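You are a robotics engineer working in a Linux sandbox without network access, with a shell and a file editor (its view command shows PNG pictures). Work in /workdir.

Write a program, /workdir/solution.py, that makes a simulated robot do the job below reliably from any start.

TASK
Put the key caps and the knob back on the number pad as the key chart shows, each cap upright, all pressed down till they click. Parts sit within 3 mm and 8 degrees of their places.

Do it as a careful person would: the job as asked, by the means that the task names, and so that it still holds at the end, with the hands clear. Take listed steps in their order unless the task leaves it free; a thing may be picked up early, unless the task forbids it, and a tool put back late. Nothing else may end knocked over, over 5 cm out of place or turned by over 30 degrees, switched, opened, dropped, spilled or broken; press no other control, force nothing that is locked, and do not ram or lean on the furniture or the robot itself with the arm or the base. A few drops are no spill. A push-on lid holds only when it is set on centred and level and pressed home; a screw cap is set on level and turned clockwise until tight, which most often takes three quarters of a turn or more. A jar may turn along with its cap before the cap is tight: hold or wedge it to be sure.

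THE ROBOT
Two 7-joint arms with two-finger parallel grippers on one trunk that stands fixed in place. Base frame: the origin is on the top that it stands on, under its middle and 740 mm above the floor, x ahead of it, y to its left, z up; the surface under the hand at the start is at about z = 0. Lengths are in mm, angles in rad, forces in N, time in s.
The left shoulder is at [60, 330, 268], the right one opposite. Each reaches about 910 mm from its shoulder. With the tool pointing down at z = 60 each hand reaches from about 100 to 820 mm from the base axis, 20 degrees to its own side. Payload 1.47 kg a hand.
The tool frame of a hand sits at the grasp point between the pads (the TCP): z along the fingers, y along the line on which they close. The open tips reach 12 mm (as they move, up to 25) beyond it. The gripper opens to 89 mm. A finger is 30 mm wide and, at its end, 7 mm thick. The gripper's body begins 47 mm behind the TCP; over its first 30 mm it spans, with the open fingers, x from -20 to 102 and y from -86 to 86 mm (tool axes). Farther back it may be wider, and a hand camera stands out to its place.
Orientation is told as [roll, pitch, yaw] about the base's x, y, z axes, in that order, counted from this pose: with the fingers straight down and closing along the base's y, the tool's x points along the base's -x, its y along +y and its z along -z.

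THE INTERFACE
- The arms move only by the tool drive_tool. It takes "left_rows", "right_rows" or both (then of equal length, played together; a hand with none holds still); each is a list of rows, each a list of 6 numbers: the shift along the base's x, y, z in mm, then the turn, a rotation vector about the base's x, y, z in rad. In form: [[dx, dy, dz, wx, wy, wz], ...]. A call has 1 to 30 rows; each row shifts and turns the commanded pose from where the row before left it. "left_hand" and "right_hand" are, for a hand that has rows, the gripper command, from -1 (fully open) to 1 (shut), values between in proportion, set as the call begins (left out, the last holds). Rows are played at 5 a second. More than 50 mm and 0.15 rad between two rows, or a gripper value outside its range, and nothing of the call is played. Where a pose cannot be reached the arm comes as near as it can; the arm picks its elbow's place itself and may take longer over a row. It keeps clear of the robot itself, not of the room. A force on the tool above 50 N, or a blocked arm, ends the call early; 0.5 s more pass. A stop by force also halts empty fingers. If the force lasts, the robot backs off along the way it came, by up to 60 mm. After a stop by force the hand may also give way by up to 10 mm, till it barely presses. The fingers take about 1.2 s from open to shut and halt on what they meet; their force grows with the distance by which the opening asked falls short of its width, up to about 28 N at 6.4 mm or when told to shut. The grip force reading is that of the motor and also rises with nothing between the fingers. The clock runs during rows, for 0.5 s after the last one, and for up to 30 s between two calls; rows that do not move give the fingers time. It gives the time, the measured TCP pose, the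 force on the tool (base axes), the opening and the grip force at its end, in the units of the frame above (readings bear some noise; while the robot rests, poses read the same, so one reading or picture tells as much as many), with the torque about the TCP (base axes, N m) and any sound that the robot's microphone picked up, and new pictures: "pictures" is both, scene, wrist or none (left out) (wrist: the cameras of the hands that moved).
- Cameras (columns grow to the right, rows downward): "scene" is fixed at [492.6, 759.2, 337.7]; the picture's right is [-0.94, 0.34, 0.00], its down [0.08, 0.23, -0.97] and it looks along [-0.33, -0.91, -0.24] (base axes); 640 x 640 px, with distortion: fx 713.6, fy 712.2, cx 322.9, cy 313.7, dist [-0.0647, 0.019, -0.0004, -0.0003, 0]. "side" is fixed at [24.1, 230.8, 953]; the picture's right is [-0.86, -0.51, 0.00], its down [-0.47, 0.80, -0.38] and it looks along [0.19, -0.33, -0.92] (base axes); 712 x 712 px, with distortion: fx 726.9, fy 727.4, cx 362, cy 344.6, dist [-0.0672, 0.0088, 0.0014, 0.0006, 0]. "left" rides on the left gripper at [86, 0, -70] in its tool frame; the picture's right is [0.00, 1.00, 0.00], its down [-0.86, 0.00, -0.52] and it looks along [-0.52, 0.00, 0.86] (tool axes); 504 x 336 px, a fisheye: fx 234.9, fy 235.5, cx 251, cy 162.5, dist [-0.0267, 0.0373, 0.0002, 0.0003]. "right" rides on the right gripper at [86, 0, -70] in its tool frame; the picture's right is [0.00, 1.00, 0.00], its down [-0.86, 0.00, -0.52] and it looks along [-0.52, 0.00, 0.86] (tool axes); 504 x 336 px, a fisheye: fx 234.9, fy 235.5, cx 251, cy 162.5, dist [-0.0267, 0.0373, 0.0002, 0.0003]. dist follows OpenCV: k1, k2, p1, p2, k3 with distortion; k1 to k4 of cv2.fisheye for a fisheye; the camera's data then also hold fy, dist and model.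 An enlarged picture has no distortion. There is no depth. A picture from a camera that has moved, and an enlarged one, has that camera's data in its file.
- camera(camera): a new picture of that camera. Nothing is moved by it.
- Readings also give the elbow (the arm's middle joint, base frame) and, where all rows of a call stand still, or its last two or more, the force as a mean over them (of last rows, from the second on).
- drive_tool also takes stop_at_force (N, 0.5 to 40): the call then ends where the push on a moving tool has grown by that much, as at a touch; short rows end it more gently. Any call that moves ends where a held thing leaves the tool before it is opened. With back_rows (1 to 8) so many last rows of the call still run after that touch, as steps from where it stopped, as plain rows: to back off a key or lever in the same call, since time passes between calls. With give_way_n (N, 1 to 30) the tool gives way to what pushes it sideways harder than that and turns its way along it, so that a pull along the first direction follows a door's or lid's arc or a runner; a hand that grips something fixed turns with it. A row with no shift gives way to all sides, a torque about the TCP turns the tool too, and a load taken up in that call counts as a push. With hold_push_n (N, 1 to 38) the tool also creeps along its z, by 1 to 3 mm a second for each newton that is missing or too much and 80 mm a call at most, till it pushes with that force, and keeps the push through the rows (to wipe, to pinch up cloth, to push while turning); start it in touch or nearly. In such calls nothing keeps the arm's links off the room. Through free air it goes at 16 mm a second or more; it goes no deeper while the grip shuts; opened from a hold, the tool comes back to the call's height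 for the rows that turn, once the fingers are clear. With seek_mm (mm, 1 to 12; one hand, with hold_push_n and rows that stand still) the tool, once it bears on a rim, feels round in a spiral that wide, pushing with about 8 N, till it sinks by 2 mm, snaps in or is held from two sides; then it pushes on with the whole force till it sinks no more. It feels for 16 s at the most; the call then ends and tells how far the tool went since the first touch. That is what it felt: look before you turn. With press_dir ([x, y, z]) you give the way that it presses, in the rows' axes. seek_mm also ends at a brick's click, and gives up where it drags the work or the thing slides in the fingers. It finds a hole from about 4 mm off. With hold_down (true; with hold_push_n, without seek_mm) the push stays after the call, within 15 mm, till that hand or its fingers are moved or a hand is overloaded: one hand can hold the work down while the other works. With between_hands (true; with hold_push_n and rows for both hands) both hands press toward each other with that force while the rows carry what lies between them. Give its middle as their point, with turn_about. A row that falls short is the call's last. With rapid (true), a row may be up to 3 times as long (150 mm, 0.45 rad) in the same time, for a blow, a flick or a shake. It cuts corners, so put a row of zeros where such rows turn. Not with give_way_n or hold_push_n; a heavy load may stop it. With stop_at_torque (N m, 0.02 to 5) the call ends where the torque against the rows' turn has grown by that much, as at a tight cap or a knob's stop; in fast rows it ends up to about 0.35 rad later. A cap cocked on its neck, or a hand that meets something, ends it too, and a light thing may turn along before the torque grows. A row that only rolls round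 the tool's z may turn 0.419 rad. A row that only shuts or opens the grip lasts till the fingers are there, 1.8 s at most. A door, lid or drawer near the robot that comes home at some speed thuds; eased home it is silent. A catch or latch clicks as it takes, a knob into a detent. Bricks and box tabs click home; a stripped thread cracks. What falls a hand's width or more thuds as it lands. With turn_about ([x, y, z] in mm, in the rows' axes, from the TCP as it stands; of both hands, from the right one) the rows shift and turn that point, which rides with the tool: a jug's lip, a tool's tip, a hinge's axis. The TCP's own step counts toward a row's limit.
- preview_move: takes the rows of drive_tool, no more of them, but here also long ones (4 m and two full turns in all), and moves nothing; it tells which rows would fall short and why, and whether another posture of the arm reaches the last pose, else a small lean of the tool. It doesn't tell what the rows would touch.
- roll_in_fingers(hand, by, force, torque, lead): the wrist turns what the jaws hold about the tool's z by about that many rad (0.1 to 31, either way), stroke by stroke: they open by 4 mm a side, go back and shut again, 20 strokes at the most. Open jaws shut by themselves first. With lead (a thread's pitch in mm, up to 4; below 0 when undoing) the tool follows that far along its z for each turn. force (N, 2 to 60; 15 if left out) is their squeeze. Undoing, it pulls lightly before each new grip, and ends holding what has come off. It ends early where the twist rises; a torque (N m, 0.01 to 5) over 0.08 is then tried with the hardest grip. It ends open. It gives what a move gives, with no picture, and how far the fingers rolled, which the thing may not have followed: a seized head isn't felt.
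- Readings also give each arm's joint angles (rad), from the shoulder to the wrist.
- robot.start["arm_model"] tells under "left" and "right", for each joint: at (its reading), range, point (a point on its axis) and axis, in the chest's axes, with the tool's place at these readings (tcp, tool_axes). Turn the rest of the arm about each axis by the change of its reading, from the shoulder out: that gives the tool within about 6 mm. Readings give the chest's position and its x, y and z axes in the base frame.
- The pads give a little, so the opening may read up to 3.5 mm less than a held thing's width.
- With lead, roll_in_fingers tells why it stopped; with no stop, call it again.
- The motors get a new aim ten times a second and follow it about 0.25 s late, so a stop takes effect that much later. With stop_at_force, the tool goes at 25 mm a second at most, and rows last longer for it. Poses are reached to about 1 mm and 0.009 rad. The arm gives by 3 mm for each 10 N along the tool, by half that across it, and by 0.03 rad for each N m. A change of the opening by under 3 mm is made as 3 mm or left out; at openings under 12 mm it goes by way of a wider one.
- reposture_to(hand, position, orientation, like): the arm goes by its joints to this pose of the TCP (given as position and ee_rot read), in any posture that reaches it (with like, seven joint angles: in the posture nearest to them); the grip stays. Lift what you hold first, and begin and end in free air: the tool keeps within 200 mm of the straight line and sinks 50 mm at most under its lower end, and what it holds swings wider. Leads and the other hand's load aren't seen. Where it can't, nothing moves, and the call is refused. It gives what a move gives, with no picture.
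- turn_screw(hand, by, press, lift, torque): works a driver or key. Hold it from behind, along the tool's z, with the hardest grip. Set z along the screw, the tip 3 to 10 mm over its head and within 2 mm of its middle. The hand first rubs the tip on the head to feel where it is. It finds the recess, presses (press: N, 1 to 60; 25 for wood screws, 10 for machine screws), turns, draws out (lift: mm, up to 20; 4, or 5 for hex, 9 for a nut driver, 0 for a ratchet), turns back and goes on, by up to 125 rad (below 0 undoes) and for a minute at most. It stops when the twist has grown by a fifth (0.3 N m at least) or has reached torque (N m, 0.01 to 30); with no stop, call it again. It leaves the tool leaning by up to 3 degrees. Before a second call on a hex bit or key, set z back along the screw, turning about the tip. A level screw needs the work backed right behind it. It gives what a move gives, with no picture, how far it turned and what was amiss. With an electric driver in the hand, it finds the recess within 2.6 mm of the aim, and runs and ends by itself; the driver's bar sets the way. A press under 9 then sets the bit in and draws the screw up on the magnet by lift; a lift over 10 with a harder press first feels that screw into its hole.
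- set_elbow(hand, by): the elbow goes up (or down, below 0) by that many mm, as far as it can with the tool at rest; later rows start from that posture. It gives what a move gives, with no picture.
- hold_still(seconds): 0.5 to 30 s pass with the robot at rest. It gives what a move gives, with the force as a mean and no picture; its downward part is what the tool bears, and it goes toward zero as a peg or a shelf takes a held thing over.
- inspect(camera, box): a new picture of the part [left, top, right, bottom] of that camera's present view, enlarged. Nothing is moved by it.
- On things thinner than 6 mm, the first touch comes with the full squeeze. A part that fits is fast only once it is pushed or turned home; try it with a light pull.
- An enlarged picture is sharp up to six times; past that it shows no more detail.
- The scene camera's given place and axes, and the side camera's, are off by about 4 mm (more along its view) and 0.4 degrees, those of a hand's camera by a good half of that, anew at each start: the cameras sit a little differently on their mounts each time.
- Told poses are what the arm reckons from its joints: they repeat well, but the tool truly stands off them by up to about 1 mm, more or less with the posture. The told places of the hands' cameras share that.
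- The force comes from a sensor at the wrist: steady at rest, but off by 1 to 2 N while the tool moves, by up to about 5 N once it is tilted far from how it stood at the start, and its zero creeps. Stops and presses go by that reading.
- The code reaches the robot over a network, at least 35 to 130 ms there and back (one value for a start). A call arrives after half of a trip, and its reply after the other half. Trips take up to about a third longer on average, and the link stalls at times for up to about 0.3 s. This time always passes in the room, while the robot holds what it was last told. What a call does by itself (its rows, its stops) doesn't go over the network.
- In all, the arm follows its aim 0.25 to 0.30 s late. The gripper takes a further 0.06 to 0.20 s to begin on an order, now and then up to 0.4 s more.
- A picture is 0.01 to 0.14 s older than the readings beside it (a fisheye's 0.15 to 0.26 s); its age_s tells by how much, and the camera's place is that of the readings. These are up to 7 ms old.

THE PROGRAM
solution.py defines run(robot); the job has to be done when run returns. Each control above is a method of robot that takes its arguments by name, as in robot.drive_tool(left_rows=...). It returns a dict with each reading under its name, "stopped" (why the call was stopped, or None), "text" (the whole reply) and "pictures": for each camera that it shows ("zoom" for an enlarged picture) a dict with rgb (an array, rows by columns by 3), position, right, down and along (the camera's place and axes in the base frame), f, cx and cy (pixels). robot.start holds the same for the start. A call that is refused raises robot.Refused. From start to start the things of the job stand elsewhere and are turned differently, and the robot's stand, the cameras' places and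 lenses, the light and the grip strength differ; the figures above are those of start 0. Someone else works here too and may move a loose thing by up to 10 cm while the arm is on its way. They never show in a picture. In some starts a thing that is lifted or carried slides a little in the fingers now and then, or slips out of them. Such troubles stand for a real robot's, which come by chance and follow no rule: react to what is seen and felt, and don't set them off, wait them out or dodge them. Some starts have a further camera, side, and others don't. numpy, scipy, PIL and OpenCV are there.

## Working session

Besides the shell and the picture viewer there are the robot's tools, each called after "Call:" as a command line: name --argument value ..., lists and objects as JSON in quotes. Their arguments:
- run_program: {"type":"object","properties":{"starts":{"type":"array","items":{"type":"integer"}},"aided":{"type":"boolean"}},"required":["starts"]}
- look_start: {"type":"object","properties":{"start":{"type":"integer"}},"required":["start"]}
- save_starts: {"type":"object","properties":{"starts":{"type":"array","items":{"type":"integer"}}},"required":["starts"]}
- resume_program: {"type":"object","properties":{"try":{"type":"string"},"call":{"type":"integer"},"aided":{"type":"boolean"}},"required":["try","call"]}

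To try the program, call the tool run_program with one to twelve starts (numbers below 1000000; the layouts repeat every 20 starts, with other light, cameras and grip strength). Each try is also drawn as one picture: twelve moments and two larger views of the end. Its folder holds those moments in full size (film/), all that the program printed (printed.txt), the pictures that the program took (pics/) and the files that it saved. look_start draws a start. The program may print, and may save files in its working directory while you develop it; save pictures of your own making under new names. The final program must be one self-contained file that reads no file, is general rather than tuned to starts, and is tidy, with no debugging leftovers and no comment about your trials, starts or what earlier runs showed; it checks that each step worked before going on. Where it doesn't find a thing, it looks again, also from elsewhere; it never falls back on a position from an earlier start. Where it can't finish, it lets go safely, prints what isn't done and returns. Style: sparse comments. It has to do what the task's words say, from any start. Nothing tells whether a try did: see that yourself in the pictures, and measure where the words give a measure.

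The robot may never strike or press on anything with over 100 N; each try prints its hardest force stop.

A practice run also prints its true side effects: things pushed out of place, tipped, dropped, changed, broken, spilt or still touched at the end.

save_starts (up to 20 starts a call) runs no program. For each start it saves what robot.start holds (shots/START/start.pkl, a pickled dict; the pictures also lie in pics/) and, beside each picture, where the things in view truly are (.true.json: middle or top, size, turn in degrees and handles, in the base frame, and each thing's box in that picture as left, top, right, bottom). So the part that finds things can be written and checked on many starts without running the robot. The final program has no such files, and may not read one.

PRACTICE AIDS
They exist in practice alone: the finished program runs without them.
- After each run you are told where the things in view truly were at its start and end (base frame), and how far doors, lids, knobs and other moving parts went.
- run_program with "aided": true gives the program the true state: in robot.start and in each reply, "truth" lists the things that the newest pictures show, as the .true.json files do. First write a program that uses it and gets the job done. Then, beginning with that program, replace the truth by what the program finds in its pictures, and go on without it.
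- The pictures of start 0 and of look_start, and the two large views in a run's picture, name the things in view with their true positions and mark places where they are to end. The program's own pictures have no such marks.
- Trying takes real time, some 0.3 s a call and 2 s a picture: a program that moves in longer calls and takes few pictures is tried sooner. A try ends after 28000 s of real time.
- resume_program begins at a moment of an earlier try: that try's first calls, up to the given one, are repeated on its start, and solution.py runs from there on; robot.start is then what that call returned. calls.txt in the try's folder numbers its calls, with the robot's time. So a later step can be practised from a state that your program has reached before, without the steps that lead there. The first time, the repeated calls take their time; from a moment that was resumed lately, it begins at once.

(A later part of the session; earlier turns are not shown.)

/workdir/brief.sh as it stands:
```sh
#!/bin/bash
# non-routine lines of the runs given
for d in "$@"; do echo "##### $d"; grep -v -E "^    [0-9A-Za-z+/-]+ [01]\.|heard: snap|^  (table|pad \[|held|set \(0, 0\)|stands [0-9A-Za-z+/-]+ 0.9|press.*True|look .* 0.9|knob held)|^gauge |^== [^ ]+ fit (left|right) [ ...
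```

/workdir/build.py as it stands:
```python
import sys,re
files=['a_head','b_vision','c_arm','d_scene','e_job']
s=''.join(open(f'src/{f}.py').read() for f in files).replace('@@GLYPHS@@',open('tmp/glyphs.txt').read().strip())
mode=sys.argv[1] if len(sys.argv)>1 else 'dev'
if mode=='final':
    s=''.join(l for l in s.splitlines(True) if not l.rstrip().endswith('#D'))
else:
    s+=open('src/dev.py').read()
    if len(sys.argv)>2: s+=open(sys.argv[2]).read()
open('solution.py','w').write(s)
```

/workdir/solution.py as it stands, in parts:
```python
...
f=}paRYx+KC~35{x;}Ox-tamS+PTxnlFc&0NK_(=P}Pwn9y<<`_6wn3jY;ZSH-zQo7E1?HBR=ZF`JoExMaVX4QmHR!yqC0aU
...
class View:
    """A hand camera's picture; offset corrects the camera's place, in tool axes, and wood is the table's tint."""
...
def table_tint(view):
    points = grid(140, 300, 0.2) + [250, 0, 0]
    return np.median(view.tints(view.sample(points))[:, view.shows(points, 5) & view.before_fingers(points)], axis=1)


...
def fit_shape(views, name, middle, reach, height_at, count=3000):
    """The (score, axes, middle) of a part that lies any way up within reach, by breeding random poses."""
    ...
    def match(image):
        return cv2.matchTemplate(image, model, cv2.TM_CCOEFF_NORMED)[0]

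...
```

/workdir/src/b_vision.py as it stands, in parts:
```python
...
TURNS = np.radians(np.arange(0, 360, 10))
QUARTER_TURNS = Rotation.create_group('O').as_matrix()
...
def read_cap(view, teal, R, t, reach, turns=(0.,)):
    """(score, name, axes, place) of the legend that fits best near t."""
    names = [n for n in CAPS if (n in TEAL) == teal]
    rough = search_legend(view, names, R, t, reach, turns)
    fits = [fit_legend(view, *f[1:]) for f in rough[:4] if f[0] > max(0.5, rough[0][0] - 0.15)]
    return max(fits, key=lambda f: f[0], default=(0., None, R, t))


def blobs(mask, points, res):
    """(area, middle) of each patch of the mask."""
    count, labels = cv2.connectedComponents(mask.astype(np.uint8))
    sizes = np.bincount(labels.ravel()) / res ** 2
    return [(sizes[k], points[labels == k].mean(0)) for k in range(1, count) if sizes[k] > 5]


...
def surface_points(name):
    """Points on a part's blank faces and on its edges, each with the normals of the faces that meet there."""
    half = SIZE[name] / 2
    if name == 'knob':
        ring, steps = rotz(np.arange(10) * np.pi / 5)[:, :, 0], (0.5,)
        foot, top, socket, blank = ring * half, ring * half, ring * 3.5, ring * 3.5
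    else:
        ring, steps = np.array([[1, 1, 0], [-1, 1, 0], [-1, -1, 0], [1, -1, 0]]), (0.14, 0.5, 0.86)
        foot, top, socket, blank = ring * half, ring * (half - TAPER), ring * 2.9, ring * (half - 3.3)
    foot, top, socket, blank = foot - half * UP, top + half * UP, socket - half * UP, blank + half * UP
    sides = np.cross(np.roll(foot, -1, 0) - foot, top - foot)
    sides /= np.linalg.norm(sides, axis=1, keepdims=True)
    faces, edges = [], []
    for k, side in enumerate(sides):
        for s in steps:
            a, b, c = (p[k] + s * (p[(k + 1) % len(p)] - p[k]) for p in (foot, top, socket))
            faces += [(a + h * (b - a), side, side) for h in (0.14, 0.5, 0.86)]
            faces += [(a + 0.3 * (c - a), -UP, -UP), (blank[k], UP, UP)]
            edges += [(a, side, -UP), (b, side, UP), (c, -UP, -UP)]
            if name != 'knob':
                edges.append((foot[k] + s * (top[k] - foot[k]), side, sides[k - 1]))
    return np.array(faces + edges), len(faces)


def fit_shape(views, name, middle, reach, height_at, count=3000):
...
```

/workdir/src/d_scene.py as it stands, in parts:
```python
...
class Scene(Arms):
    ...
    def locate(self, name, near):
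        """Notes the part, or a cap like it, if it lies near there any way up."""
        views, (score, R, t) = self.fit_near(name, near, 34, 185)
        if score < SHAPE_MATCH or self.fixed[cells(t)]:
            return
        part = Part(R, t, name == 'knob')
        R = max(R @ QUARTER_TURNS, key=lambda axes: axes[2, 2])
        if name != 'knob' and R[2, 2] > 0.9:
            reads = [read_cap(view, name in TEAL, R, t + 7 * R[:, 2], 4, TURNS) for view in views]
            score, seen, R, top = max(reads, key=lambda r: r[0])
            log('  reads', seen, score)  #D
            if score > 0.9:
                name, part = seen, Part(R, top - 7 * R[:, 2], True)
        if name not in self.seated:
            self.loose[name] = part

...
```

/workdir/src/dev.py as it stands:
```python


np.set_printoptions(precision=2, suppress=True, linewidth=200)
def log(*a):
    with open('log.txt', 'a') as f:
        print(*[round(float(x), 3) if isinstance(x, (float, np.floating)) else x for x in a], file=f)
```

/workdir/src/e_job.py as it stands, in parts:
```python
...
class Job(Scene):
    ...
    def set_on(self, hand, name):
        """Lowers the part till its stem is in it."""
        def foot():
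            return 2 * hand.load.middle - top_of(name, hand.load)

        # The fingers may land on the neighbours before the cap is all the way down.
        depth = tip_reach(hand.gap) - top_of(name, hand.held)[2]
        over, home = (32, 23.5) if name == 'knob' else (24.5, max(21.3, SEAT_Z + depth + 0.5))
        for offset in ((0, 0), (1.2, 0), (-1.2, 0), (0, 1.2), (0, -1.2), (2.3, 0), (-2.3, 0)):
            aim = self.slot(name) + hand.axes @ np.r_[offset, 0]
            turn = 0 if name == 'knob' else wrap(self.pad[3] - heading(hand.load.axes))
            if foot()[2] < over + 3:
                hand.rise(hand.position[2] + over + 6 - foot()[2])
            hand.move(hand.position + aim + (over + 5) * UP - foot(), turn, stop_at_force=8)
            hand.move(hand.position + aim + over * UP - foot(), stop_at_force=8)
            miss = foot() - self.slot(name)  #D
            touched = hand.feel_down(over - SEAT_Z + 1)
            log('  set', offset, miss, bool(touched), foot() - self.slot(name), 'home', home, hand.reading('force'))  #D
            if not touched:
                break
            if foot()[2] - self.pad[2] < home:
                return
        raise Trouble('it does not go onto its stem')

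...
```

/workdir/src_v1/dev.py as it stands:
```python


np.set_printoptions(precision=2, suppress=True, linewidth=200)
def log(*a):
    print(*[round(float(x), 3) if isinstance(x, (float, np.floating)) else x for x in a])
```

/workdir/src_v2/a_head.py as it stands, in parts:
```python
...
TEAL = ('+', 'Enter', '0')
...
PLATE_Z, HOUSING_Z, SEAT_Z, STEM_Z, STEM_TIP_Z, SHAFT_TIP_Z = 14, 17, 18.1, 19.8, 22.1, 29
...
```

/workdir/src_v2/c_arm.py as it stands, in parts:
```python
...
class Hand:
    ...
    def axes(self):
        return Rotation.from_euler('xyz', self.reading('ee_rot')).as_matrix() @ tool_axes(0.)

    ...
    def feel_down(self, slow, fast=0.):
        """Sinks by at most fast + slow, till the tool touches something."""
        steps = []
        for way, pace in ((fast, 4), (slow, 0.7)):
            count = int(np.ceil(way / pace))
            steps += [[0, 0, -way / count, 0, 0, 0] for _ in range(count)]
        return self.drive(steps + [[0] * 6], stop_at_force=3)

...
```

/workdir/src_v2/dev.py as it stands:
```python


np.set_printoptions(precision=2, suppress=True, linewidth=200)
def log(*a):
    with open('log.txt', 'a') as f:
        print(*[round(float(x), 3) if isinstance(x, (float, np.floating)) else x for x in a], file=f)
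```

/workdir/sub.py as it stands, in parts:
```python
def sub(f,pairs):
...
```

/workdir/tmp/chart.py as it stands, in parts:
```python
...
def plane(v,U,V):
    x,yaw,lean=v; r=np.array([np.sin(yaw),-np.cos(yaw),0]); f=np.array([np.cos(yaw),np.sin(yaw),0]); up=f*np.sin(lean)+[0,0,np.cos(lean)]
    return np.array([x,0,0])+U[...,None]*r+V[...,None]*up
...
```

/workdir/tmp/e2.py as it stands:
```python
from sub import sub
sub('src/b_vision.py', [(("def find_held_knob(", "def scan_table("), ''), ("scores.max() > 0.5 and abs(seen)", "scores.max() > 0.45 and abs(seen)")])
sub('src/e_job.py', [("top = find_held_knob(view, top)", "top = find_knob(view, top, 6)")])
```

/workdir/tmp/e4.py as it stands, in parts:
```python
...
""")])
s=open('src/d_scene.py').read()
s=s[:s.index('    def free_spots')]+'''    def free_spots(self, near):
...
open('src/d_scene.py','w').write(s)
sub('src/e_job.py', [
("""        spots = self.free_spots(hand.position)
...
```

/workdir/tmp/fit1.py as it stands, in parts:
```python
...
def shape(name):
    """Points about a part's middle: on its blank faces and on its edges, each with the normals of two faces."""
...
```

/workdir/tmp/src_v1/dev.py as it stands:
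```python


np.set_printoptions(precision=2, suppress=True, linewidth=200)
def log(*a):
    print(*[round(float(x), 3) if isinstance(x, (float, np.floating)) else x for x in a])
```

```bash
cd /workdir; W=190 ./brief.sh runs/029_start71 runs/029_start67 | grep -v -E "no view|^outline|^gauged|^chart|^read|^found|^ knob 0\.[6-9]|^ took|weak"
```

```text
##### runs/029_start71
pad [10, 18] [271.37 -83.2 -0.82 -1.42]
 ['stopped in row 15 (right hand): the held thing left the tool; the commanded pose is now the measured one'] [305.3 -65.2 79.4]
TROUBLE / it slipped out of the fingers [305.3 -65.2 79.4] 9.7
pad [9, 16] [269.96 -80.94 -0.01 -1.42]
 shape / [276.08 -79.98 25. ] 4 0.697 [286.77 -59.91 25.6 ] tilt 135.299
 shape / [286.77 -59.91 25.6 ] 4 0.73 [286.8 -59.17 24.82] tilt 138.662
== / shift right 52.703 [ 0.87 -0.27 0. 2.58 0. 0.83 2.29] [286.8 -59.17 48.94] 18.126 181.3
 put down / 0.75 7.442 [-0.04 0.1 -0.16] [379.9 175.07 11.31] tilt 95.978
 shape / [381. 175. 14.] 4 0.659 [379.88 175.32 6.62] tilt 92.065
 reads - 0.589
== / shift left 30.765 [ 0.52 -0.02 0. 2.36 -0.12 1.04 -0.35] [386.13 166.86 29.43] 18.065 62.2
 put down / 1.0 16.387 [-0.22 -0.21 -0.66] [ 274.79 -170.24 9.07] tilt 20.562
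 ['stopped in row 13 (left hand): the held thing left the tool; the commanded pose is now the measured one'] [ 264.5 -106.5 79. ]
TROUBLE 3 it slipped out of the fingers [ 264.5 -106.5 79. ] 12.0
pad [2, 18] [270.87 -81.05 -0.15 -1.42]
== 3 fit left 10.28 [ 1.1 0.39 0. 1.88 0. 0.87 -1.11] 2 669.4
 ['stopped in row 4 (right hand): the held thing left the tool; the commanded pose is now the measured one'] [250.8 117.8 79.5]
TROUBLE x it slipped out of the fingers [250.8 117.8 79.5] 11.6
pad [2, 18] [268.47 -79.76 -0.14 -1.43]
 shape x [258. 184. 14.] 4 0.755 [258.77 182.96 7.25] tilt 179.393
 reads x 0.547
== x shift right 58.091 [1.04 0.33 0. 1.98 0.61 0.84 1.35] [268.94 173.83 30.53] 18.0 810.1
 put down x 1.0 11.402 [ 0.58 -0.01 -0.17] [380.57 10.01 10.13] tilt 96.643
 shape x [380. 10. 14.] 4 0.663 [379.52 10.85 7.11] tilt 92.885
 reads - 0.626
== x shift left 30.882 [ 0.84 0.27 0. 1.98 -0.1 1.13 -0.32] [383.18 0.99 29.43] 18.07 758.0
 put down x 1.0 5.23 [-0.28 -0.6 -0.86] [ 304.77 -185.64 9.38] tilt 21.268
 set (1.2, 0) [-1.67 -0.17 24.15] True [-1.06 0.06 21.15] home 21.719 [-0.3 0.5 0.2]
== Del fit right 12.754 [ 2.27 -0.09 -0.9 2.48 -0.11 0.72 0.15] 2 1006.6
== + shift right 18.378 [ 0.04 -0.16 0. 2.55 0. 0.75 -1.43] [ 432.07 -316.82 25.71] 37.2 1052.4
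 put down + 0.0 3.749 [ 0.57 -0.05 0.06] [ 350.52 -199.94 7.49] tilt 0.493
== 0 shift left 52.27 [1.35 0.56 0. 1.6 0.3 0.98 1.5 ] [ 146.88 -274.57 28.67] 37.2 961.4
TROUBLE 0 the arm fell short [ 147.5 -274.6 111.6] 44.5
pad [0, 18] [271.06 -79.98 0.28 -1.43]
== 0 shift left 55.209 [1.35 0.56 0. 1.6 0.3 0.98 1.49] [ 147.92 -273.46 28.67] 37.2 1151.4
TROUBLE 0 the arm fell short [ 147.9 -273.8 111.6] 44.5
pad [0, 18] [270.78 -79.62 -0.43 -1.43]
== 0 shift left 80.911 [1.3 0.47 0. 1.79 0.6 0.82 1.51] [ 152.35 -266.48 29.57] 40.262 1177.0
 put down 0 -0.45 2.947 [ 0.46 -0.05 0.1 ] [230.48 24.96 7.53] tilt 0.056
 shape knob [ 396. -138. 14.] 4 0.775 [ 396.28 -136.71 8.82] tilt 2.574
Setback with /: it slipped out of the fingers
Setback with 3: it slipped out of the fingers
Setback with x: it slipped out of the fingers
Setback with 0: the arm fell short
Setback with 0: the arm fell short
All parts are seated.
##### runs/029_start67
pad [10, 18] [340.43 -23.07 4.93 -1.38]
TROUBLE Num it does not go onto its stem [369.8 15.1 55.5] 14.3
 put down Num 0.0 4.001 [-0.38 0.63 -0.09] [244.61 85.68 7.04] tilt 0.256
pad [10, 18] [337.45 -20.25 -0.41 -1.37]
TROUBLE 6 the grip missed [238.7 210.2 38.6] 12.5
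pad [2, 18] [337.23 -19.95 -0.12 -1.36]
== 6 fit right 10.017 [ 1.25 0.46 0. 1.78 -0. 0.9 2.12] 3 422.0
 ['stopped in row 2 (right hand): the held thing left the tool; the commanded pose is now the measured one'] [313.4 2.7 65.3]
TROUBLE 1 it slipped out of the fingers [313.4 2.7 65.3] 9.9
pad [1, 17] [337.15 -20.05 -1.14 -1.37]
 shape 1 [343.22 -18.82 25. ] 4 0.751 [305.28 2.25 25.48] tilt 43.738
 shape 1 [305.28 2.25 25.48] 4 0.763 [305.26 2.82 25.26] tilt 40.694
== 1 shift right 29.028 [ 0.94 -0.09 0. 2.4 -0. 0.83 0.63] [299.56 0.95 48.74] 18.629 539.5
 put down 1 -0.45 4.252 [ 0.38 0.87 -1.28] [245.42 85.88 8.57] tilt 15.276
 ['stopped in row 10 (left hand): the held thing left the tool; the commanded pose is now the measured one'] [348.9 -59.9 80.3]
TROUBLE - it slipped out of the fingers [348.9 -59.9 80.3] 12.7
pad [0, 18] [338.75 -21.61 0.39 -1.38]
 shape - [ 321. -174. 14.] 4 0.691 [ 319.99 -175.04 7.81] tilt 95.4
 reads - 0.593
== - shift right 28.393 [ 0.71 -0.33 0. 2.68 -0.29 0.91 -0.97] [ 316.86 -165.01 29.43] 18.129 767.2
 put down - 1.0 9.046 [ 0.38 0.55 -0.5 ] [380.34 160.56 9.72] tilt 23.953
== + fit left 12.525 [ 0.95 0.95 0. 0.95 -0. 1.24 -2.39] 0 992.2
 ['stopped in row 4 (left hand): the held thing left the tool; the commanded pose is now the measured one'] [ 418.7 -160.8 79.8]
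TROUBLE + it slipped out of the fingers [ 418.7 -160.8 79.8] 12.7
pad [0, 18] [338.2 -21.14 -0.75 -1.38]
 shape + [ 463. -232. 14.] 4 0.646 [ 463.68 -231.67 6.95] tilt 97.14
 reads None 0.0
== + shift right 46.109 [ 0.15 -0.12 0. 2.55 0.37 0.6 1.9 ] [ 459.03 -240.88 28.66] 37.318 915.7
 put down + 1.0 7.661 [-0.71 0.22 -1.12] [379.28 145.19 9.24] tilt 25.579
== 0 shift left 34.544 [ 1.35 0.43 0. 1.78 -0. 0.93 2.03] [ 182.85 -223.21 26.5 ] 18.0 1059.8
 refused left [ 1.62 -0.03 -1.67 0.94 -0.04 2.2 -1.47] [ 1.35 0.43 0. 1.78 -0. 0.93 2.03]
 refused left [ 1.02 0.62 -0.02 1.52 0.01 1. -0.56] [ 1.35 0.43 0. 1.78 -0. 0.93 2.03]
 refused left [ 0.87 0.63 0.01 1.5 -0.01 1.01 0.49] [ 1.35 0.43 0. 1.78 -0. 0.93 2.03]
 refused left [ 1.07 0.75 -0.02 1.29 0.02 1.1 2.22] [ 1.35 0.43 0. 1.78 -0. 0.93 2.03]
TROUBLE 0 there is no free way for the arm [ 380.2 -240.2 110.5] 25.2
pad [0, 18] [338.67 -20.23 -0.87 -1.38]
 refused left [ 0.94 -0.39 0.01 2.13 0.01 1.4 1.73] [ 1.5 -0. 0. 2.02 -0.23 0.92 0.84]
 refused left [ 0.94 -0.39 0.01 2.13 0.01 1.4 1.73] [ 1.05 -0.04 0.45 1.86 -0.19 1.11 0.78]
 refused left [ 0.95 -0.39 0. 2.13 0. 1.4 0.17] [ 1.5 -0. 0. 2.02 -0.23 0.92 0.84]
 refused left [ 0.95 -0.39 0. 2.13 0. 1.4 0.17] [ 1.97 -0.04 -0.45 1.86 -0.23 1.12 0.81]
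== 0 shift left 44.549 [ 0.97 0.48 0.45 1.77 -0.25 0.95 2.2 ] [ 177.26 -225.47 26.5 ] 18.0 1175.7
 put down 0 0.0 4.417 [ 0.23 -0.21 0.09] [290.18 84.76 7.36] tilt 0.207
 set (1.2, 0) [ 0.33 -1.21 23.92] True [ 0.13 -0.71 20.82] home 21.3 [1.1 0. 0.9]
 shape knob [ 436. -184. 14.] 4 0.755 [ 436.44 -182.7 7.82] tilt 2.069
Setback with Num: it does not go onto its stem
Setback with 6: the grip missed
Setback with 1: it slipped out of the fingers
Setback with -: it slipped out of the fingers
Setback with +: it slipped out of the fingers
Setback with 0: there is no free way for the arm
All parts are seated.
```

```bash
cd /workdir && W=150 ./brief.sh runs/029_start70 | grep -v -E "no view|^outline|^gauged|^chart|^read|^found|^ knob 0\.[6-9]|^ took|weak"; grep -n -E "^  pad \[" $(find runs/029_start70 -name log.txt) | cut -c1-110 | awk 'NR%2==1'
```

```text
##### runs/029_start70
pad [10, 18] [217.31 -48.08 -0.5 -1.63]
 ['stopped in row 6 (right hand): the held thing left the tool; the commanded pose is now the measured one'] [180.3 -55.9 58.6]
TROUBLE Del it slipped out of the fingers [180.3 -55.9 58.6] 12.5
pad [2, 17] [217.53 -49.29 -0.14 -1.63]
 shape Del [223.72 -49.68 25. ] 4 0.711 [178.67 -56.25 26.44] tilt 0.977
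 shape Del [178.67 -56.25 26.44] 4 0.631 [177.8 -57.5 24.59] tilt 163.377
 reads Del 0.935
== Del shift right 42.232 [ 0.92 -0.24 0. 2.55 0.37 1.16 0.65] [177.25 -58.96 47.88] 19.738 555.8
 put down Del -0.45 3.81 [ 0.19 -0.09 -4.24] [230.24 69.95 5.76] tilt 16.641
 ['stopped in row 10 (right hand): the held thing left the tool; the commanded pose is now the measured one'] [180.3 -58.7 57.7]
TROUBLE Del it slipped out of the fingers [180.3 -58.7 57.7] 13.1
pad [2, 17] [217.1 -51. -0.97 -1.61]
 shape Del [223.29 -51.28 25. ] 4 0.708 [178.93 -58.42 26.6 ] tilt 3.422
 shape Del [178.93 -58.42 26.6 ] 4 0.623 [178.74 -59.8 24.01] tilt 162.708
 reads Del 0.94
== Del shift left 63.756 [ 1.3 -0.09 0. 2.4 0. 0.83 1.44] [169.23 -62.93 48.92] 22.481 72.0
 put down Del 0.0 3.992 [ 0.33 -0.28 -4.71] [230.27 69.81 5.36] tilt 17.116
 ['stopped in row 8 (left hand): the held thing left the tool; the commanded pose is now the measured one'] [225.4 -72.3 79.7]
TROUBLE 7 it slipped out of the fingers [225.4 -72.3 79.7] 12.5
pad [0, 18] [217.81 -51.2 -0.16 -1.59]
 shape 7 [ 288. -219. 14.] 4 0.674 [ 287.55 -219.75 7.57] tilt 94.698
 reads - 0.573
== 7 shift left 26.978 [1.08 0.6 0. 1.5 0.25 1.15 1.06] [ 298.01 -218.68 29.43] 18.119 917.5
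 put down 7 1.0 9.678 [-0.39 0.06 0.53] [ 244.68 -169.95 10.92] tilt 23.365
== 7 fit left 10.273 [ 1.21 0.34 0. 1.95 0. 0.85 -1.3 ] 2 967.8
== + fit left 10.733 [ 0.89 1.06 0.9 1.07 -0.78 1.33 1.96] 2 1007.5
== 2 fit left 14.883 [ 1.41 -0.08 0. 2.51 0. 0.72 -1.3 ] 1 1124.2
 shape knob [ 344. -151. 14.] 4 0.786 [ 343.62 -150.94 7.96] tilt 1.804
Setback with Del: it slipped out of the fingers
Setback with Del: it slipped out of the fingers
Setback with 7: it slipped out of the fingers
All parts are seated.
15:  pad [-0.08 -0.52 -0.    0.  ] free z -0.396 -93.652 12 12
25:  pad [0.44 0.17 0.   0.  ] free z 0.44 -93.598 12 12
35:  pad [-0.24  0.11 -0.    0.  ] free z -0.136 -93.504 12 12
45:  pad [ 0.02 -0.28 -0.   -0.  ] free z -0.301 -93.508 13 13
55:  pad [ 0.04  0.32 -0.    0.  ] free z -0.009 -93.511 13 13
65:  pad [ 0.16  0.04 -0.    0.  ] free z -0.412 -93.55 7 7
75:  pad [ 0.18  0.22 -0.    0.  ] free z -0.225 -93.539 11 11
85:  pad [-0.27 -0.1  -0.    0.  ] free z -0.294 -93.558 14 14
95:  pad [ 0.44 -0.33 -0.    0.  ] free z -0.393 -93.498 12 12
105:  pad [-0.16 -0.11  0.   -0.  ] free z 0.27 -93.552 12 12
115:  pad [ 0.24  0.55 -0.    0.  ] free z -0.261 -93.417 13 13
146:  pad [ 0.2  -0.99 -0.    0.02] free z -0.466 -91.235 13 13
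156:  pad [-0.24 -0.48 -0.    0.  ] free z -0.611 -91.113 7 6
166:  pad [ 0.25  0.75  0.   -0.  ] free z 0.265 -91.137 14 14
189:  pad [-0.51 -0.89 -0.   -0.  ] free z -0.101 -91.293 13 12
200:  pad [-0.05 -0.1   0.   -0.  ] free z 0.186 -91.237 10 10
210:  pad [0.59 0.53 0.   0.  ] free z 0.015 -91.056 8 8
220:  pad [-0.05 -1.02  0.   -0.  ] free z 0.382 -91.191 11 11
230:  pad [-0.53 -0.17  0.   -0.  ] free z 0.013 -91.135 11 11
241:  pad [-1.39 -0.03 -0.   -0.  ] free z -0.581 -91.13 9 9
```

```bash
cd /workdir && L=$(find runs/029_start70 -name log.txt); n=$(grep -n "== Del fit" $L | head -1 | cut -d: -f1); sed -n "$((n-10)),$((n+52))p" $L | grep -v "no view" | sed -E 's/array\(//g; s/ +/ /g' | cut -c1-170; echo ------; L=$(find runs/029_start67 -name log.txt); n=$(grep -n "== Num fit" $L | head -1 | cut -d: -f1); sed -n "$((n-10)),$((n+24))p" $L | grep -v "no view" | sed -E 's/array\(//g; s/ +/ /g' | cut -c1-170
```

```text
== 3 fit right 0.871 [ 0.76 -0.15 0. 2.57 -0. 0.71 0.82] 3 418.5
 look 3 3 0.998 [324.74 -78.12 14.25] [-1.23 -3.02 0. ] 176.504
 table 0.347 z err 0.04 0 xy [0.16 0.62]
 pad [-0.16 -0.11 0. -0. ] free z 0.27 -93.552 12 12
 held 3 0.95 [-0.07 -2.14 -0.01] gap 14.4
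 set (0, 0) [-0.02 -0.81 24.84] True [-0.02 -0.41 20.94] home 21.403 [-0.6 0.1 0.8]
 pad [-0.12 0.12 0. 0. ] free z 0.159 -93.513 11 11
 stands 3 0.988 [-0.08 -0.28 0. ] 0.647
 ['heard: snap'] [198.7 -58.2 56.3]
 press 1.05 -0.25 [-2.3 -3.6 12.9] True
== Del fit right 2.971 [ 1.56 0.4 -0.45 1.92 0.22 0.87 -0.64] 2 455.9
 look Del Del 0.994 [276.47 158.05 14.3 ] [-1.89 -2.95 0. ] 3.65
 table 0.547 z err 0.14 0 xy [0.23 0.15]
 pad [ 0.24 0.55 -0. 0. ] free z -0.261 -93.417 13 13
 held Del 0.948 [-0.27 0.53 -0. ] gap 14.4
 set (0, 0) [ 0.06 0.29 25.14] True [ 0.06 1.09 21.74] home 21.3 [-0.4 0.2 0. ]
 ['stopped in row 6 (right hand): the held thing left the tool; the commanded pose is now the measured one'] [180.3 -55.9 58.6]
TROUBLE Del it slipped out of the fingers [180.3 -55.9 58.6] 12.5
outline 0.857 [224. -50. 14.] 1.52
pad [2, 17] [217.53 -49.29 -0.14 -1.63]
 shape Del [223.72 -49.68 25. ] 4 0.711 [178.67 -56.25 26.44] tilt 0.977
 shape Del [178.67 -56.25 26.44] 4 0.631 [177.8 -57.5 24.59] tilt 163.377
 reads Del 0.935
== Del shift right 42.232 [ 0.92 -0.24 0. 2.55 0.37 1.16 0.65] [177.25 -58.96 47.88] 19.738 555.8
 took 17.3 19.738 [0.45 0.66 1.32] [11.54 0.67 21.24]
 put down Del -0.45 3.81 [ 0.19 -0.09 -4.24] [230.24 69.95 5.76] tilt 16.641
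== Del fit right 9.512 [ 0.72 0.07 0.45 2.34 -0.04 0.74 -0.39] 3 595.9
 look Del Del 0.995 [230.62 70.05 14.35] [-0.46 0.27 0. ] -88.808
 table 0.371 z err 0.217 2 xy [-0.62 -0.25]
 pad [ 0.36 -1.81 0. 0.02] free z 0.326 -92.688 11 11
 held Del 0.948 [-0.48 -1.9 -0.01] gap 14.4
 ['stopped in row 10 (right hand): the held thing left the tool; the commanded pose is now the measured one'] [180.3 -58.7 57.7]
TROUBLE Del it slipped out of the fingers [180.3 -58.7 57.7] 13.1
outline 0.848 [224. -50. 14.] 1.52
pad [2, 17] [217.1 -51. -0.97 -1.61]
 shape Del [223.29 -51.28 25. ] 4 0.708 [178.93 -58.42 26.6 ] tilt 3.422
 shape Del [178.93 -58.42 26.6 ] 4 0.623 [178.74 -59.8 24.01] tilt 162.708
 reads Del 0.94
== Del shift left 63.756 [ 1.3 -0.09 0. 2.4 0. 0.83 1.44] [169.23 -62.93 48.92] 22.481 72.0
 took 16.3 22.481 [-0.73 1.03 -0.22] [11.58 1.18 24.11]
 put down Del 0.0 3.992 [ 0.33 -0.28 -4.71] [230.27 69.81 5.36] tilt 17.116
== Del fit left 0.547 [ 0.98 -0.34 0. 2.76 -0. 0.73 1.11] 2 734.6
 look Del Del 0.994 [233.75 69.85 14. ] [-0.38 -1.01 0. ] -83.084
 table 0.429 z err 0.258 3 xy [-0.45 0.55]
 pad [ 0.2 -0.99 -0. 0.02] free z -0.466 -91.235 13 13
 held Del 0.963 [-1.39 -0.82 0.01] gap 14.7
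 set (0, 0) [ 0.26 0.12 24.1 ] True [-0.24 0.12 19.6 ] home 21.3 [-0.8 -0.7 -0.1]
 pad [ 0.21 0.27 -0. 0. ] free z -0.206 -91.139 12 12
 stands Del 0.98 [-0.32 0.09 0. ] 1.198
 ['heard: snap'] [178.5 -61.3 56.6]
 press 1.229 -0.071 [-1.5 2.6 11. ] True
== Esc fit left 0.155 [1.13 0.37 0. 1.91 0. 0.86 1.37] 2 776.2
 look Esc Esc 0.994 [ 293.81 -157.51 14.43] [ 0.86 0.76 -0. ] -75.958
 table 0.559 z err 0.129 0 xy [ 0.69 -0.19]
 pad [-0.24 -0.48 -0. 0. ] free z -0.611 -91.113 7 6
 held Esc 0.946 [-0.66 0.26 -0. ] gap 14.7
 set (0, 0) [ 0.06 0.76 24.66] True [ 0.16 -0.04 19.06] home 21.3 [-0.9 -0.8 0.3]
 pad [-0.2 -0.12 -0. 0. ] free z -0.427 -90.91 7 7
 stands Esc 0.982 [-0.12 -0.14 -0. ] 0.161
 ['heard: snap'] [278.1 -25.6 56.4]
 press 0.95 -0.45 [-2.9 2. 10.8] True
== Num fit left 0.31 [ 1.3 0.26 0. 2.07 0. 0.81 -1.67] 0 811.0
 look Num Num 0.993 [ 194.19 -154.61 14.49] [0.59 1.02 0. ] -80.108
------
== Esc fit right 0.547 [ 0.55 -0.01 0. 2.42 -0. 0.73 2.26] 1 66.8
 look Esc Esc 0.994 [ 406.05 -111.81 14. ] [-4.58 2.04 0. ] -97.463
 table 0.144 z err -0.156 2 xy [0.35 0.11]
 pad [ 0.73 -0.78 -0. 0.01] free z -0.007 -78.302 14 14
 held Esc 0.977 [ 0.16 -0.17 -0. ] gap 14.8
 set (0, 0) [ 0.34 -0.01 24.9 ] True [-0.23 -0.02 19.2 ] home 21.702 [-0.2 -0.1 1.1]
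 pad [-0.39 0.73 0. -0.01] free z 0.108 -78.742 13 13
 stands Esc 0.99 [0. 0.38 0. ] 0.161
 ['heard: snap'] [391.9 19.9 56.5]
 press 1.015 0.115 [-0.9 -2.1 8.3] True
== Num fit right 0.358 [ 1.01 -0.26 0. 2.69 -0. 0.71 -0.54] 3 107.3
 look Num Num 0.995 [235.83 -43.65 14.14] [-1.54 2.25 0. ] -90.659
 table 0.044 z err 0.444 4 xy [0.07 0.25]
 pad [-0.5 0.11 -0. 0. ] free z -0.747 -78.721 8 8
 held Num 0.978 [ 0.4 -1.05 0. ] gap 14.3
 set (0, 0) [-0.49 -0.24 24.84] False [ 0.01 -0.24 18.54] home 21.3 [ 0.1 -0.8 2.2]
TROUBLE Num it does not go onto its stem [369.8 15.1 55.5] 14.3
 put down Num 0.0 4.001 [-0.38 0.63 -0.09] [244.61 85.68 7.04] tilt 0.256
outline 0.902 [344. -18. 14.] 1.76
pad [10, 18] [337.45 -20.25 -0.41 -1.37]
== Num fit right 8.344 [ 1.15 0.12 0. 2.26 -0. 0.76 0.95] 2 158.3
 look Num Num 0.994 [244.93 86.12 14.09] [-0.14 -0.11 0. ] -78.565
 table 0.163 z err 0.125 1 xy [-0.13 -0.02]
 pad [ 0.12 0.21 -0. 0. ] free z -0.216 -78.658 13 12
 held Num 0.938 [-0.28 -1.16 0. ] gap 14.8
 set (0, 0) [-0.47 0.55 24.66] True [-0.85 -0.26 18.86] home 21.519 [ 0. -0.3 0.6]
 pad [-0.43 -0.06 -0. 0. ] free z -0.022 -78.522 10 9
 stands Num 0.985 [-0.17 -0.17 0. ] 0.197
 ['heard: snap'] [368.7 16.7 56.1]
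 press 0.55 -0.65 [-2.5 -2.4 10.1] True
== / fit right 1.311 [ 0.87 0.64 0. 1.48 -0. 1.02 2.27] 1 195.5
 look / / 0.998 [457.17 152.62 14.14] [-4.91 3.77 -0. ] -79.584
 table 0.344 z err 0.144 1 xy [-0.17 -0.02]
 pad [ 0.38 0.03 -0. -0. ] free z -0.123 -78.652 12 12
 held / 0.951 [ 0.03 0.24 -0. ] gap 14.3
```

```bash
cd /workdir && python3 - <<'EOF'
from sub import sub
sub('src/e_job.py', [("hand.feel_down(over - SEAT_Z + 1)", "hand.feel_down(over - SEAT_Z + 2.4)")])
sub('src/d_scene.py', [
 (("        R = max(R @ QUARTER_TURNS", "            log('  reads'"),
  """        if name != 'knob':
            planes = np.eye(3), max(R @ QUARTER_TURNS, key=lambda axes: axes[2, 2])
            reads = [[read_cap(view, name in TEAL, P, t + 7 * P[:, 2], 4, TURNS) for view in views] for P in planes]
            score, seen, R, top = max(max(reads, key=lambda plane: sum(r[0] for r in plane)), key=lambda r: r[0])
"""),
])
EOF
grep -n -A18 "def locate" src/d_scene.py; cat sub.py
```

```text
382:    def locate(self, name, near):
383-        """Notes the part, or a cap like it, if it lies near there any way up."""
384-        views, (score, R, t) = self.fit_near(name, near, 34, 185)
385-        if score < SHAPE_MATCH or self.fixed[cells(t)]:
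386-            return
387-        part = Part(R, t, name == 'knob')
388-        if name != 'knob':
389-            planes = np.eye(3), max(R @ QUARTER_TURNS, key=lambda axes: axes[2, 2])
390-            reads = [[read_cap(view, name in TEAL, P, t + 7 * P[:, 2], 4, TURNS) for view in views] for P in planes]
391-            score, seen, R, top = max(max(reads, key=lambda plane: sum(r[0] for r in plane)), key=lambda r: r[0])
392-            log('  reads', seen, score)  #D
393-            if score > 0.9:
394-                name, part = seen, Part(R, top - 7 * R[:, 2], True)
395-        if name not in self.seated:
396-            self.loose[name] = part
397-
398-    def search(self, name):
399-        """Looks for the part ever farther round the place where it was last, and on the pad."""
400-        near = self.last_place[name]
def sub(f,pairs):
    s=open(f).read()
    for a,b in pairs:
        if isinstance(a,tuple):
            i=s.index(a[0]); j=s.index(a[1],i); s=s[:i]+b+s[j:]
        else:
            assert s.count(a)==1,(f,a,s.count(a)); s=s.replace(a,b)
    open(f,'w').write(s)
```

```bash
cd /workdir && python3 build.py final && cat > tmp/loctest.py <<'EOF'
import glob, json, os, sys, re
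import numpy as np, cv2
from PIL import Image
sys.path.insert(0,'/workdir')
import solution as S
def load(f):
    j=json.load(open(f)); j['rgb']=np.array(Image.open(f[:-5]+'.png').convert('RGB')); return j
for d in sorted(glob.glob('runs/029_start*')+glob.glob('runs/027_start37')+glob.glob('runs/025_start*')):
    L=glob.glob(d+'/**/log.txt',recursive=True)[0]
    woods=[S.table_tint(S.View(load(f'{d}/pics/000_{s}.json'))) for s in('left','right')]
    fs=sorted(glob.glob(d+'/pics/*_zoom.json'),key=lambda p:int(os.path.basename(p).split('_')[0]))
    js=[json.load(open(f)) for f in fs]; pos=0
    for line in open(L):
        m=re.match(r'\s+shape (\S+) \[([^\]]+)\] (\d) (\S+) \[([^\]]+)\] tilt (\S+)',line)
        if not m or m[1]=='knob': continue
        name,mid,t0=m[1],np.array(m[2].split(),float),np.array(m[5].split(),float); n=int(m[3])
        def ok(j):
            r=mid-np.array(j['position']); dist=np.linalg.norm(r)
            return min(abs(dist-185),abs(dist-259))<5 and abs(-r[2]/dist-0.88)<0.03
        k=next((k for k in range(pos,len(js)-n+1) if all(ok(j) for j in js[k:k+n])),None)
        if k is None or float(m[4])<0.5: continue
        pos=k+n
        if float(m[6])>60 and float(m[6])<150 and '025' in d: continue
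        views=[S.View(load(f),wood=np.mean(woods,0)) for f in fs[k:k+n]]
        h=0 if t0[2]<12 else 14
        sc,R,t=S.fit_shape(views,name,t0,[3,3,3],lambda p:np.full(p.shape[:-1],h+ (0 if h==0 else max(0,t0[2]-23))),1500)
        planes=np.eye(3),max(R@S.QUARTER_TURNS,key=lambda a:a[2,2])
        reads=[[S.read_cap(v,name in S.TEAL,P,t+7*P[:,2],4,S.TURNS) for v in views] for P in planes]
        best=max(max(reads,key=lambda p:sum(r[0] for r in p)),key=lambda r:r[0])
        print(d[5:],name,'logged tilt',m[6],'refit %.0f'%np.degrees(np.arccos(R[2,2])),'| level',[round(float(r[0]),2) for r in reads[0]],'fitted',[round(float(r[0]),2) for r in reads[1]],'->',best[1] if best[0]>0.9 else None,'tilt %.0f'%np.degrees(np.arccos(min(1,best[2][2,2]))),flush=True)
EOF
timeout 560 python3 - < tmp/loctest.py
```

```text
025_start0 7 logged tilt 1.316 refit 45 | level [0.61, 0.59, 0.61, 0.99] fitted [0.55, 0.78, 0.74, 0.82] -> None tilt 45
025_start0 7 logged tilt 1.121 refit 89 | level [0.99, 0.99, 0.99, 0.99] fitted [0.39, 0.51, 0.94, 0.94] -> 7 tilt 0
025_start0 5 logged tilt 17.13 refit 90 | level [0.93, 0.97, 0.92, 0.83] fitted [0.98, 1.0, 0.98, 0.97] -> 5 tilt 14
025_start0 5 logged tilt 18.027 refit 18 | level [0.94, 0.96, 0.89, 0.85] fitted [0.93, 1.0, 0.98, 0.93] -> 5 tilt 18
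025_start13 5 logged tilt 1.685 refit 160 | level [0.99, 0.99, 0.99, 0.99] fitted [0.95, 0.93, 0.84, 0.82] -> 5 tilt 0
025_start13 5 logged tilt 5.776 refit 72 | level [0.99, 0.99, 0.99, 0.99] fitted [0.87, 0.91, 0.97, 0.96] -> 5 tilt 0
025_start13 Del logged tilt 0.799 refit 0 | level [0.99, 0.99, 0.98, 0.95] fitted [0.99, 0.99, 0.98, 0.95] -> Del tilt 0
025_start13 Del logged tilt 0.77 refit 1 | level [0.99, 0.99, 0.99, 0.99] fitted [0.99, 0.99, 0.99, 0.99] -> Del tilt 0
025_start13 + logged tilt 161.222 refit 158 | level [0.99, 0.99, 1.0, 1.0] fitted [0.86, 0.82, 0.92, 0.98] -> + tilt 0
025_start13 + logged tilt 0.517 refit 84 | level [1.0, 1.0, 1.0, 1.0] fitted [0.99, 0.99, 0.98, 0.99] -> + tilt 0
025_start14 Num logged tilt 179.594 refit 171 | level [0.59, 0.51, 0.53, 0.56] fitted [0.58, 0.53, 0.52, 0.55] -> None tilt 0
025_start14 5 logged tilt 42.764 refit 102 | level [0.48, 0.82, 0.0, 0.48] fitted [0.48, 0.0, 0.0, 0.49] -> None tilt 0
025_start14 6 logged tilt 158.809 refit 42 | level [1.0, 0.55, 0.6, 0.99] fitted [0.49, 0.57, 0.58, 0.53] -> 6 tilt 0
025_start14 6 logged tilt 0.4 refit 168 | level [0.99, 1.0, 0.99, 0.99] fitted [0.92, 0.95, 0.98, 0.98] -> 6 tilt 0
025_start14 3 logged tilt 152.79 refit 90 | level [0.0, 0.54, 0.77, 0.98] fitted [0.0, 0.56, 0.53, 0.7] -> 3 tilt 0
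025_start14 0 logged tilt 179.693 refit 172 | level [0.0, 0.0, 0.0, 0.0] fitted [0.0, 0.0, 0.0, 0.0] -> None tilt 0
025_start2 Del logged tilt 0.836 refit 5 | level [0.97, 0.99, 0.98, 0.96] fitted [0.93, 0.98, 0.98, 0.92] -> Del tilt 0
025_start2 Del logged tilt 1.19 refit 86 | level [0.99, 0.99, 0.99, 0.99] fitted [0.96, 0.98, 0.98, 0.98] -> Del tilt 0
025_start4 3 logged tilt 0.249 refit 4 | level [0.99, 0.99, 0.99, 0.99] fitted [0.98, 0.99, 0.98, 0.99] -> 3 tilt 0
025_start4 3 logged tilt 1.317 refit 77 | level [1.0, 1.0, 1.0, 1.0] fitted [0.9, 0.91, 0.69, 0.94] -> 3 tilt 0
025_start4 8 logged tilt 0.655 refit 45 | level [0.99, 0.99, 0.99, 0.99] fitted [0.77, 0.67, 0.65, 0.52] -> 8 tilt 0
025_start4 8 logged tilt 1.675 refit 151 | level [0.99, 0.87, 0.99, 0.99] fitted [0.6, 0.74, 0.9, 0.76] -> 8 tilt 0
025_start4 Enter logged tilt 162.587 refit 154 | level [0.97, 0.98, 0.98, 0.97] fitted [0.75, 0.91, 0.79, 0.74] -> Enter tilt 0
025_start4 Enter logged tilt 179.531 refit 155 | level [0.98, 0.98, 0.98, 0.98] fitted [0.82, 0.92, 0.8, 0.73] -> Enter tilt 0
025_start4 Enter logged tilt 178.466 refit 177 | level [0.0, 0.0, 0.0, 0.0] fitted [0.0, 0.0, 0.0, 0.0] -> None tilt 0
025_start6 2 logged tilt 179.585 refit 178 | level [0.55, 0.54, 0.54, 0.53] fitted [0.56, 0.53, 0.54, 0.53] -> None tilt 0
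025_start6 2 logged tilt 179.289 refit 178 | level [0.55, 0.53, 0.53, 0.53] fitted [0.55, 0.53, 0.53, 0.53] -> None tilt 2
025_start6 Enter logged tilt 166.047 refit 155 | level [0.91, 0.95, 0.96, 0.95] fitted [0.81, 0.88, 0.82, 0.8] -> Enter tilt 0
025_start6 Enter logged tilt 167.826 refit 179 | level [0.77, 0.98, 0.0, 0.43] fitted [0.77, 0.98, 0.0, 0.0] -> Enter tilt 0
025_start6 Enter logged tilt 179.646 refit 178 | level [0.0, 0.0, 0.0, 0.0] fitted [0.0, 0.0, 0.0, 0.0] -> None tilt 0
025_start6 0 logged tilt 178.485 refit 177 | level [0.0, 0.0, 0.0, 0.0] fitted [0.0, 0.0, 0.0, 0.0] -> None tilt 0
025_start6 0 logged tilt 178.632 refit 177 | level [0.0, 0.0, 0.0, 0.0] fitted [0.0, 0.0, 0.0, 0.0] -> None tilt 0
027_start37 x logged tilt 1.548 refit 90 | level [0.99, 0.98, 0.99, 0.99] fitted [0.98, 0.9, 0.93, 0.98] -> x tilt 0
027_start37 x logged tilt 0.737 refit 73 | level [1.0, 1.0, 0.57, 1.0] fitted [0.9, 0.68, 0.8, 0.88] -> x tilt 0
027_start37 x logged tilt 0.884 refit 90 | level [0.99, 0.98, 0.99, 0.99] fitted [0.98, 0.93, 0.95, 0.98] -> x tilt 0
027_start37 x logged tilt 0.498 refit 86 | level [1.0, 1.0, 1.0, 1.0] fitted [0.99, 0.98, 0.99, 0.97] -> x tilt 0
027_start37 x logged tilt 90.021 refit 108 | level [0.57, 0.5, 0.9, 0.67] fitted [0.75, 0.56, 0.58, 0.56] -> None tilt 0
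027_start37 x logged tilt 85.946 refit 106 | level [0.99, 0.99, 0.99, 0.99] fitted [0.94, 0.94, 0.99, 0.93] -> / tilt 0
029_start67 1 logged tilt 43.738 refit 26 | level [0.5, 0.67, 0.64, 0.61] fitted [0.51, 0.44, 0.0, 0.0] -> None tilt 0
029_start67 1 logged tilt 40.694 refit 88 | level [0.0, 0.69, 0.91, 0.53] fitted [0.0, 0.58, 0.66, 0.55] -> 1 tilt 0
029_start67 - logged tilt 95.4 refit 96 | level [0.47, 0.44, 0.6, 0.58] fitted [0.55, 0.0, 0.59, 0.57] -> None tilt 0
029_start67 + logged tilt 97.14 refit 104 | level [0.0, 0.55, 0.0, 0.0] fitted [0.0, 0.0, 0.0, 0.0] -> None tilt 0
029_start70 Del logged tilt 0.977 refit 89 | level [0.63, 0.67, 0.97, 0.94] fitted [0.68, 0.59, 0.96, 0.92] -> Del tilt 0
029_start70 Del logged tilt 163.377 refit 163 | level [0.99, 0.99, 0.99, 0.55] fitted [0.61, 0.95, 0.61, 0.59] -> Del tilt 0
029_start70 Del logged tilt 3.422 refit 96 | level [0.65, 0.63, 0.97, 0.94] fitted [0.68, 0.6, 0.76, 0.89] -> Del tilt 0
029_start70 Del logged tilt 162.708 refit 165 | level [0.99, 0.99, 0.99, 0.49] fitted [0.58, 0.96, 0.58, 0.57] -> Del tilt 0
029_start70 7 logged tilt 94.698 refit 96 | level [0.52, 0.54, 0.0, 0.53] fitted [0.51, 0.54, 0.0, 0.53] -> None tilt 0
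029_start71 / logged tilt 135.299 refit 102 | level [0.53, 0.0, 0.6, 0.63] fitted [0.56, 0.53, 0.58, 0.65] -> None tilt 13
029_start71 / logged tilt 138.662 refit 138 | level [0.57, 0.5, 0.63, 0.7] fitted [0.59, 0.52, 0.55, 0.55] -> None tilt 0
029_start71 / logged tilt 92.065 refit 96 | level [0.51, 0.56, 0.53, 0.58] fitted [0.52, 0.55, 0.54, 0.61] -> None tilt 9
029_start71 x logged tilt 179.393 refit 178 | level [0.55, 0.54, 0.55, 0.55] fitted [0.55, 0.53, 0.55, 0.55] -> None tilt 0
029_start71 x logged tilt 92.885 refit 97 | level [0.63, 0.56, 0.55, 0.47] fitted [0.48, 0.53, 0.56, 0.47] -> None tilt 0
029_start78 2 logged tilt 95.237 refit 95 | level [0.53, 0.0, 0.51, 0.55] fitted [0.53, 0.0, 0.0, 0.47] -> None tilt 0
029_start78 7 logged tilt 179.607 refit 174 | level [0.6, 0.54, 0.6, 0.56] fitted [0.6, 0.54, 0.59, 0.56] -> None tilt 0
029_start78 7 logged tilt 94.647 refit 94 | level [0.0, 0.56, 0.56, 0.61] fitted [0.0, 0.56, 0.0, 0.6] -> None tilt 0
029_start78 7 logged tilt 95.975 refit 96 | level [0.37, 0.53, 0.6, 0.49] fitted [0.47, 0.54, 0.59, 0.49] -> None tilt 6
```

```bash
cd /workdir && python3 - <<'EOF'
from sub import sub
sub('src/b_vision.py', [
 ("def blobs(mask, points, res):", '''def read_twice(views, teal, R, t):
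    """The best reading of the legend near t, with the score of the view that bears it out."""
    best, second = sorted((read_cap(view, teal, R, t, 4, TURNS) for view in views), key=lambda f: -f[0])[:2]
    return second[0] * (second[1] == best[1]), *best[1:]


def blobs(mask, points, res):'''),
])
sub('src/d_scene.py', [
 (("            reads = [[read_cap", "            log('  reads'"),
  """            reads = [read_twice(views, name in TEAL, plane, t + 7 * plane[:, 2]) for plane in planes]
            score, seen, R, top = max(reads, key=lambda r: r[0])
"""),
 ("            if score > 0.9:\n                name, part = seen", "            if score > 0.88:\n                name, part = seen"),
])
EOF
python3 build.py final && awk 'length>120' solution.py | wc -l && python3 - <<'EOF'
s=open('tmp/loctest.py').read()
s=s.replace("glob.glob('runs/029_start*')+glob.glob('runs/027_start37')+glob.glob('runs/025_start*')","glob.glob('runs/029_start70')+glob.glob('runs/029_start67')+glob.glob('runs/025_start0')")
s=s.replace("best=max(max(reads,key=lambda p:sum(r[0] for r in p)),key=lambda r:r[0])","best=max([S.read_twice(views,name in S.TEAL,P,t+7*P[:,2]) for P in planes],key=lambda r:r[0])").replace("best[0]>0.9","best[0]>0.88")
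exec(s)
EOF
```

```text
0
025_start0 7 logged tilt 1.316 refit 45 | level [0.61, 0.59, 0.61, 0.99] fitted [0.55, 0.78, 0.74, 0.82] -> None tilt 0
025_start0 7 logged tilt 1.121 refit 89 | level [0.99, 0.99, 0.99, 0.99] fitted [0.39, 0.51, 0.94, 0.94] -> 7 tilt 0
025_start0 5 logged tilt 17.13 refit 90 | level [0.93, 0.97, 0.92, 0.83] fitted [0.98, 1.0, 0.98, 0.97] -> 5 tilt 14
025_start0 5 logged tilt 18.027 refit 18 | level [0.94, 0.96, 0.89, 0.85] fitted [0.93, 1.0, 0.98, 0.93] -> 5 tilt 18
029_start67 1 logged tilt 43.738 refit 26 | level [0.5, 0.67, 0.64, 0.61] fitted [0.51, 0.44, 0.0, 0.0] -> None tilt 0
029_start67 1 logged tilt 40.694 refit 88 | level [0.0, 0.69, 0.91, 0.53] fitted [0.0, 0.58, 0.66, 0.55] -> None tilt 0
029_start67 - logged tilt 95.4 refit 96 | level [0.47, 0.44, 0.6, 0.58] fitted [0.55, 0.0, 0.59, 0.57] -> None tilt 0
029_start67 + logged tilt 97.14 refit 104 | level [0.0, 0.55, 0.0, 0.0] fitted [0.0, 0.0, 0.0, 0.0] -> None tilt 0
029_start70 Del logged tilt 0.977 refit 89 | level [0.63, 0.67, 0.97, 0.94] fitted [0.68, 0.59, 0.96, 0.92] -> Del tilt 0
029_start70 Del logged tilt 163.377 refit 163 | level [0.99, 0.99, 0.99, 0.55] fitted [0.61, 0.95, 0.61, 0.59] -> Del tilt 0
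029_start70 Del logged tilt 3.422 refit 96 | level [0.65, 0.63, 0.97, 0.94] fitted [0.68, 0.6, 0.76, 0.89] -> Del tilt 0
029_start70 Del logged tilt 162.708 refit 165 | level [0.99, 0.99, 0.99, 0.49] fitted [0.58, 0.96, 0.58, 0.57] -> Del tilt 0
029_start70 7 logged tilt 94.698 refit 96 | level [0.52, 0.54, 0.0, 0.53] fitted [0.51, 0.54, 0.0, 0.53] -> None tilt 6
```

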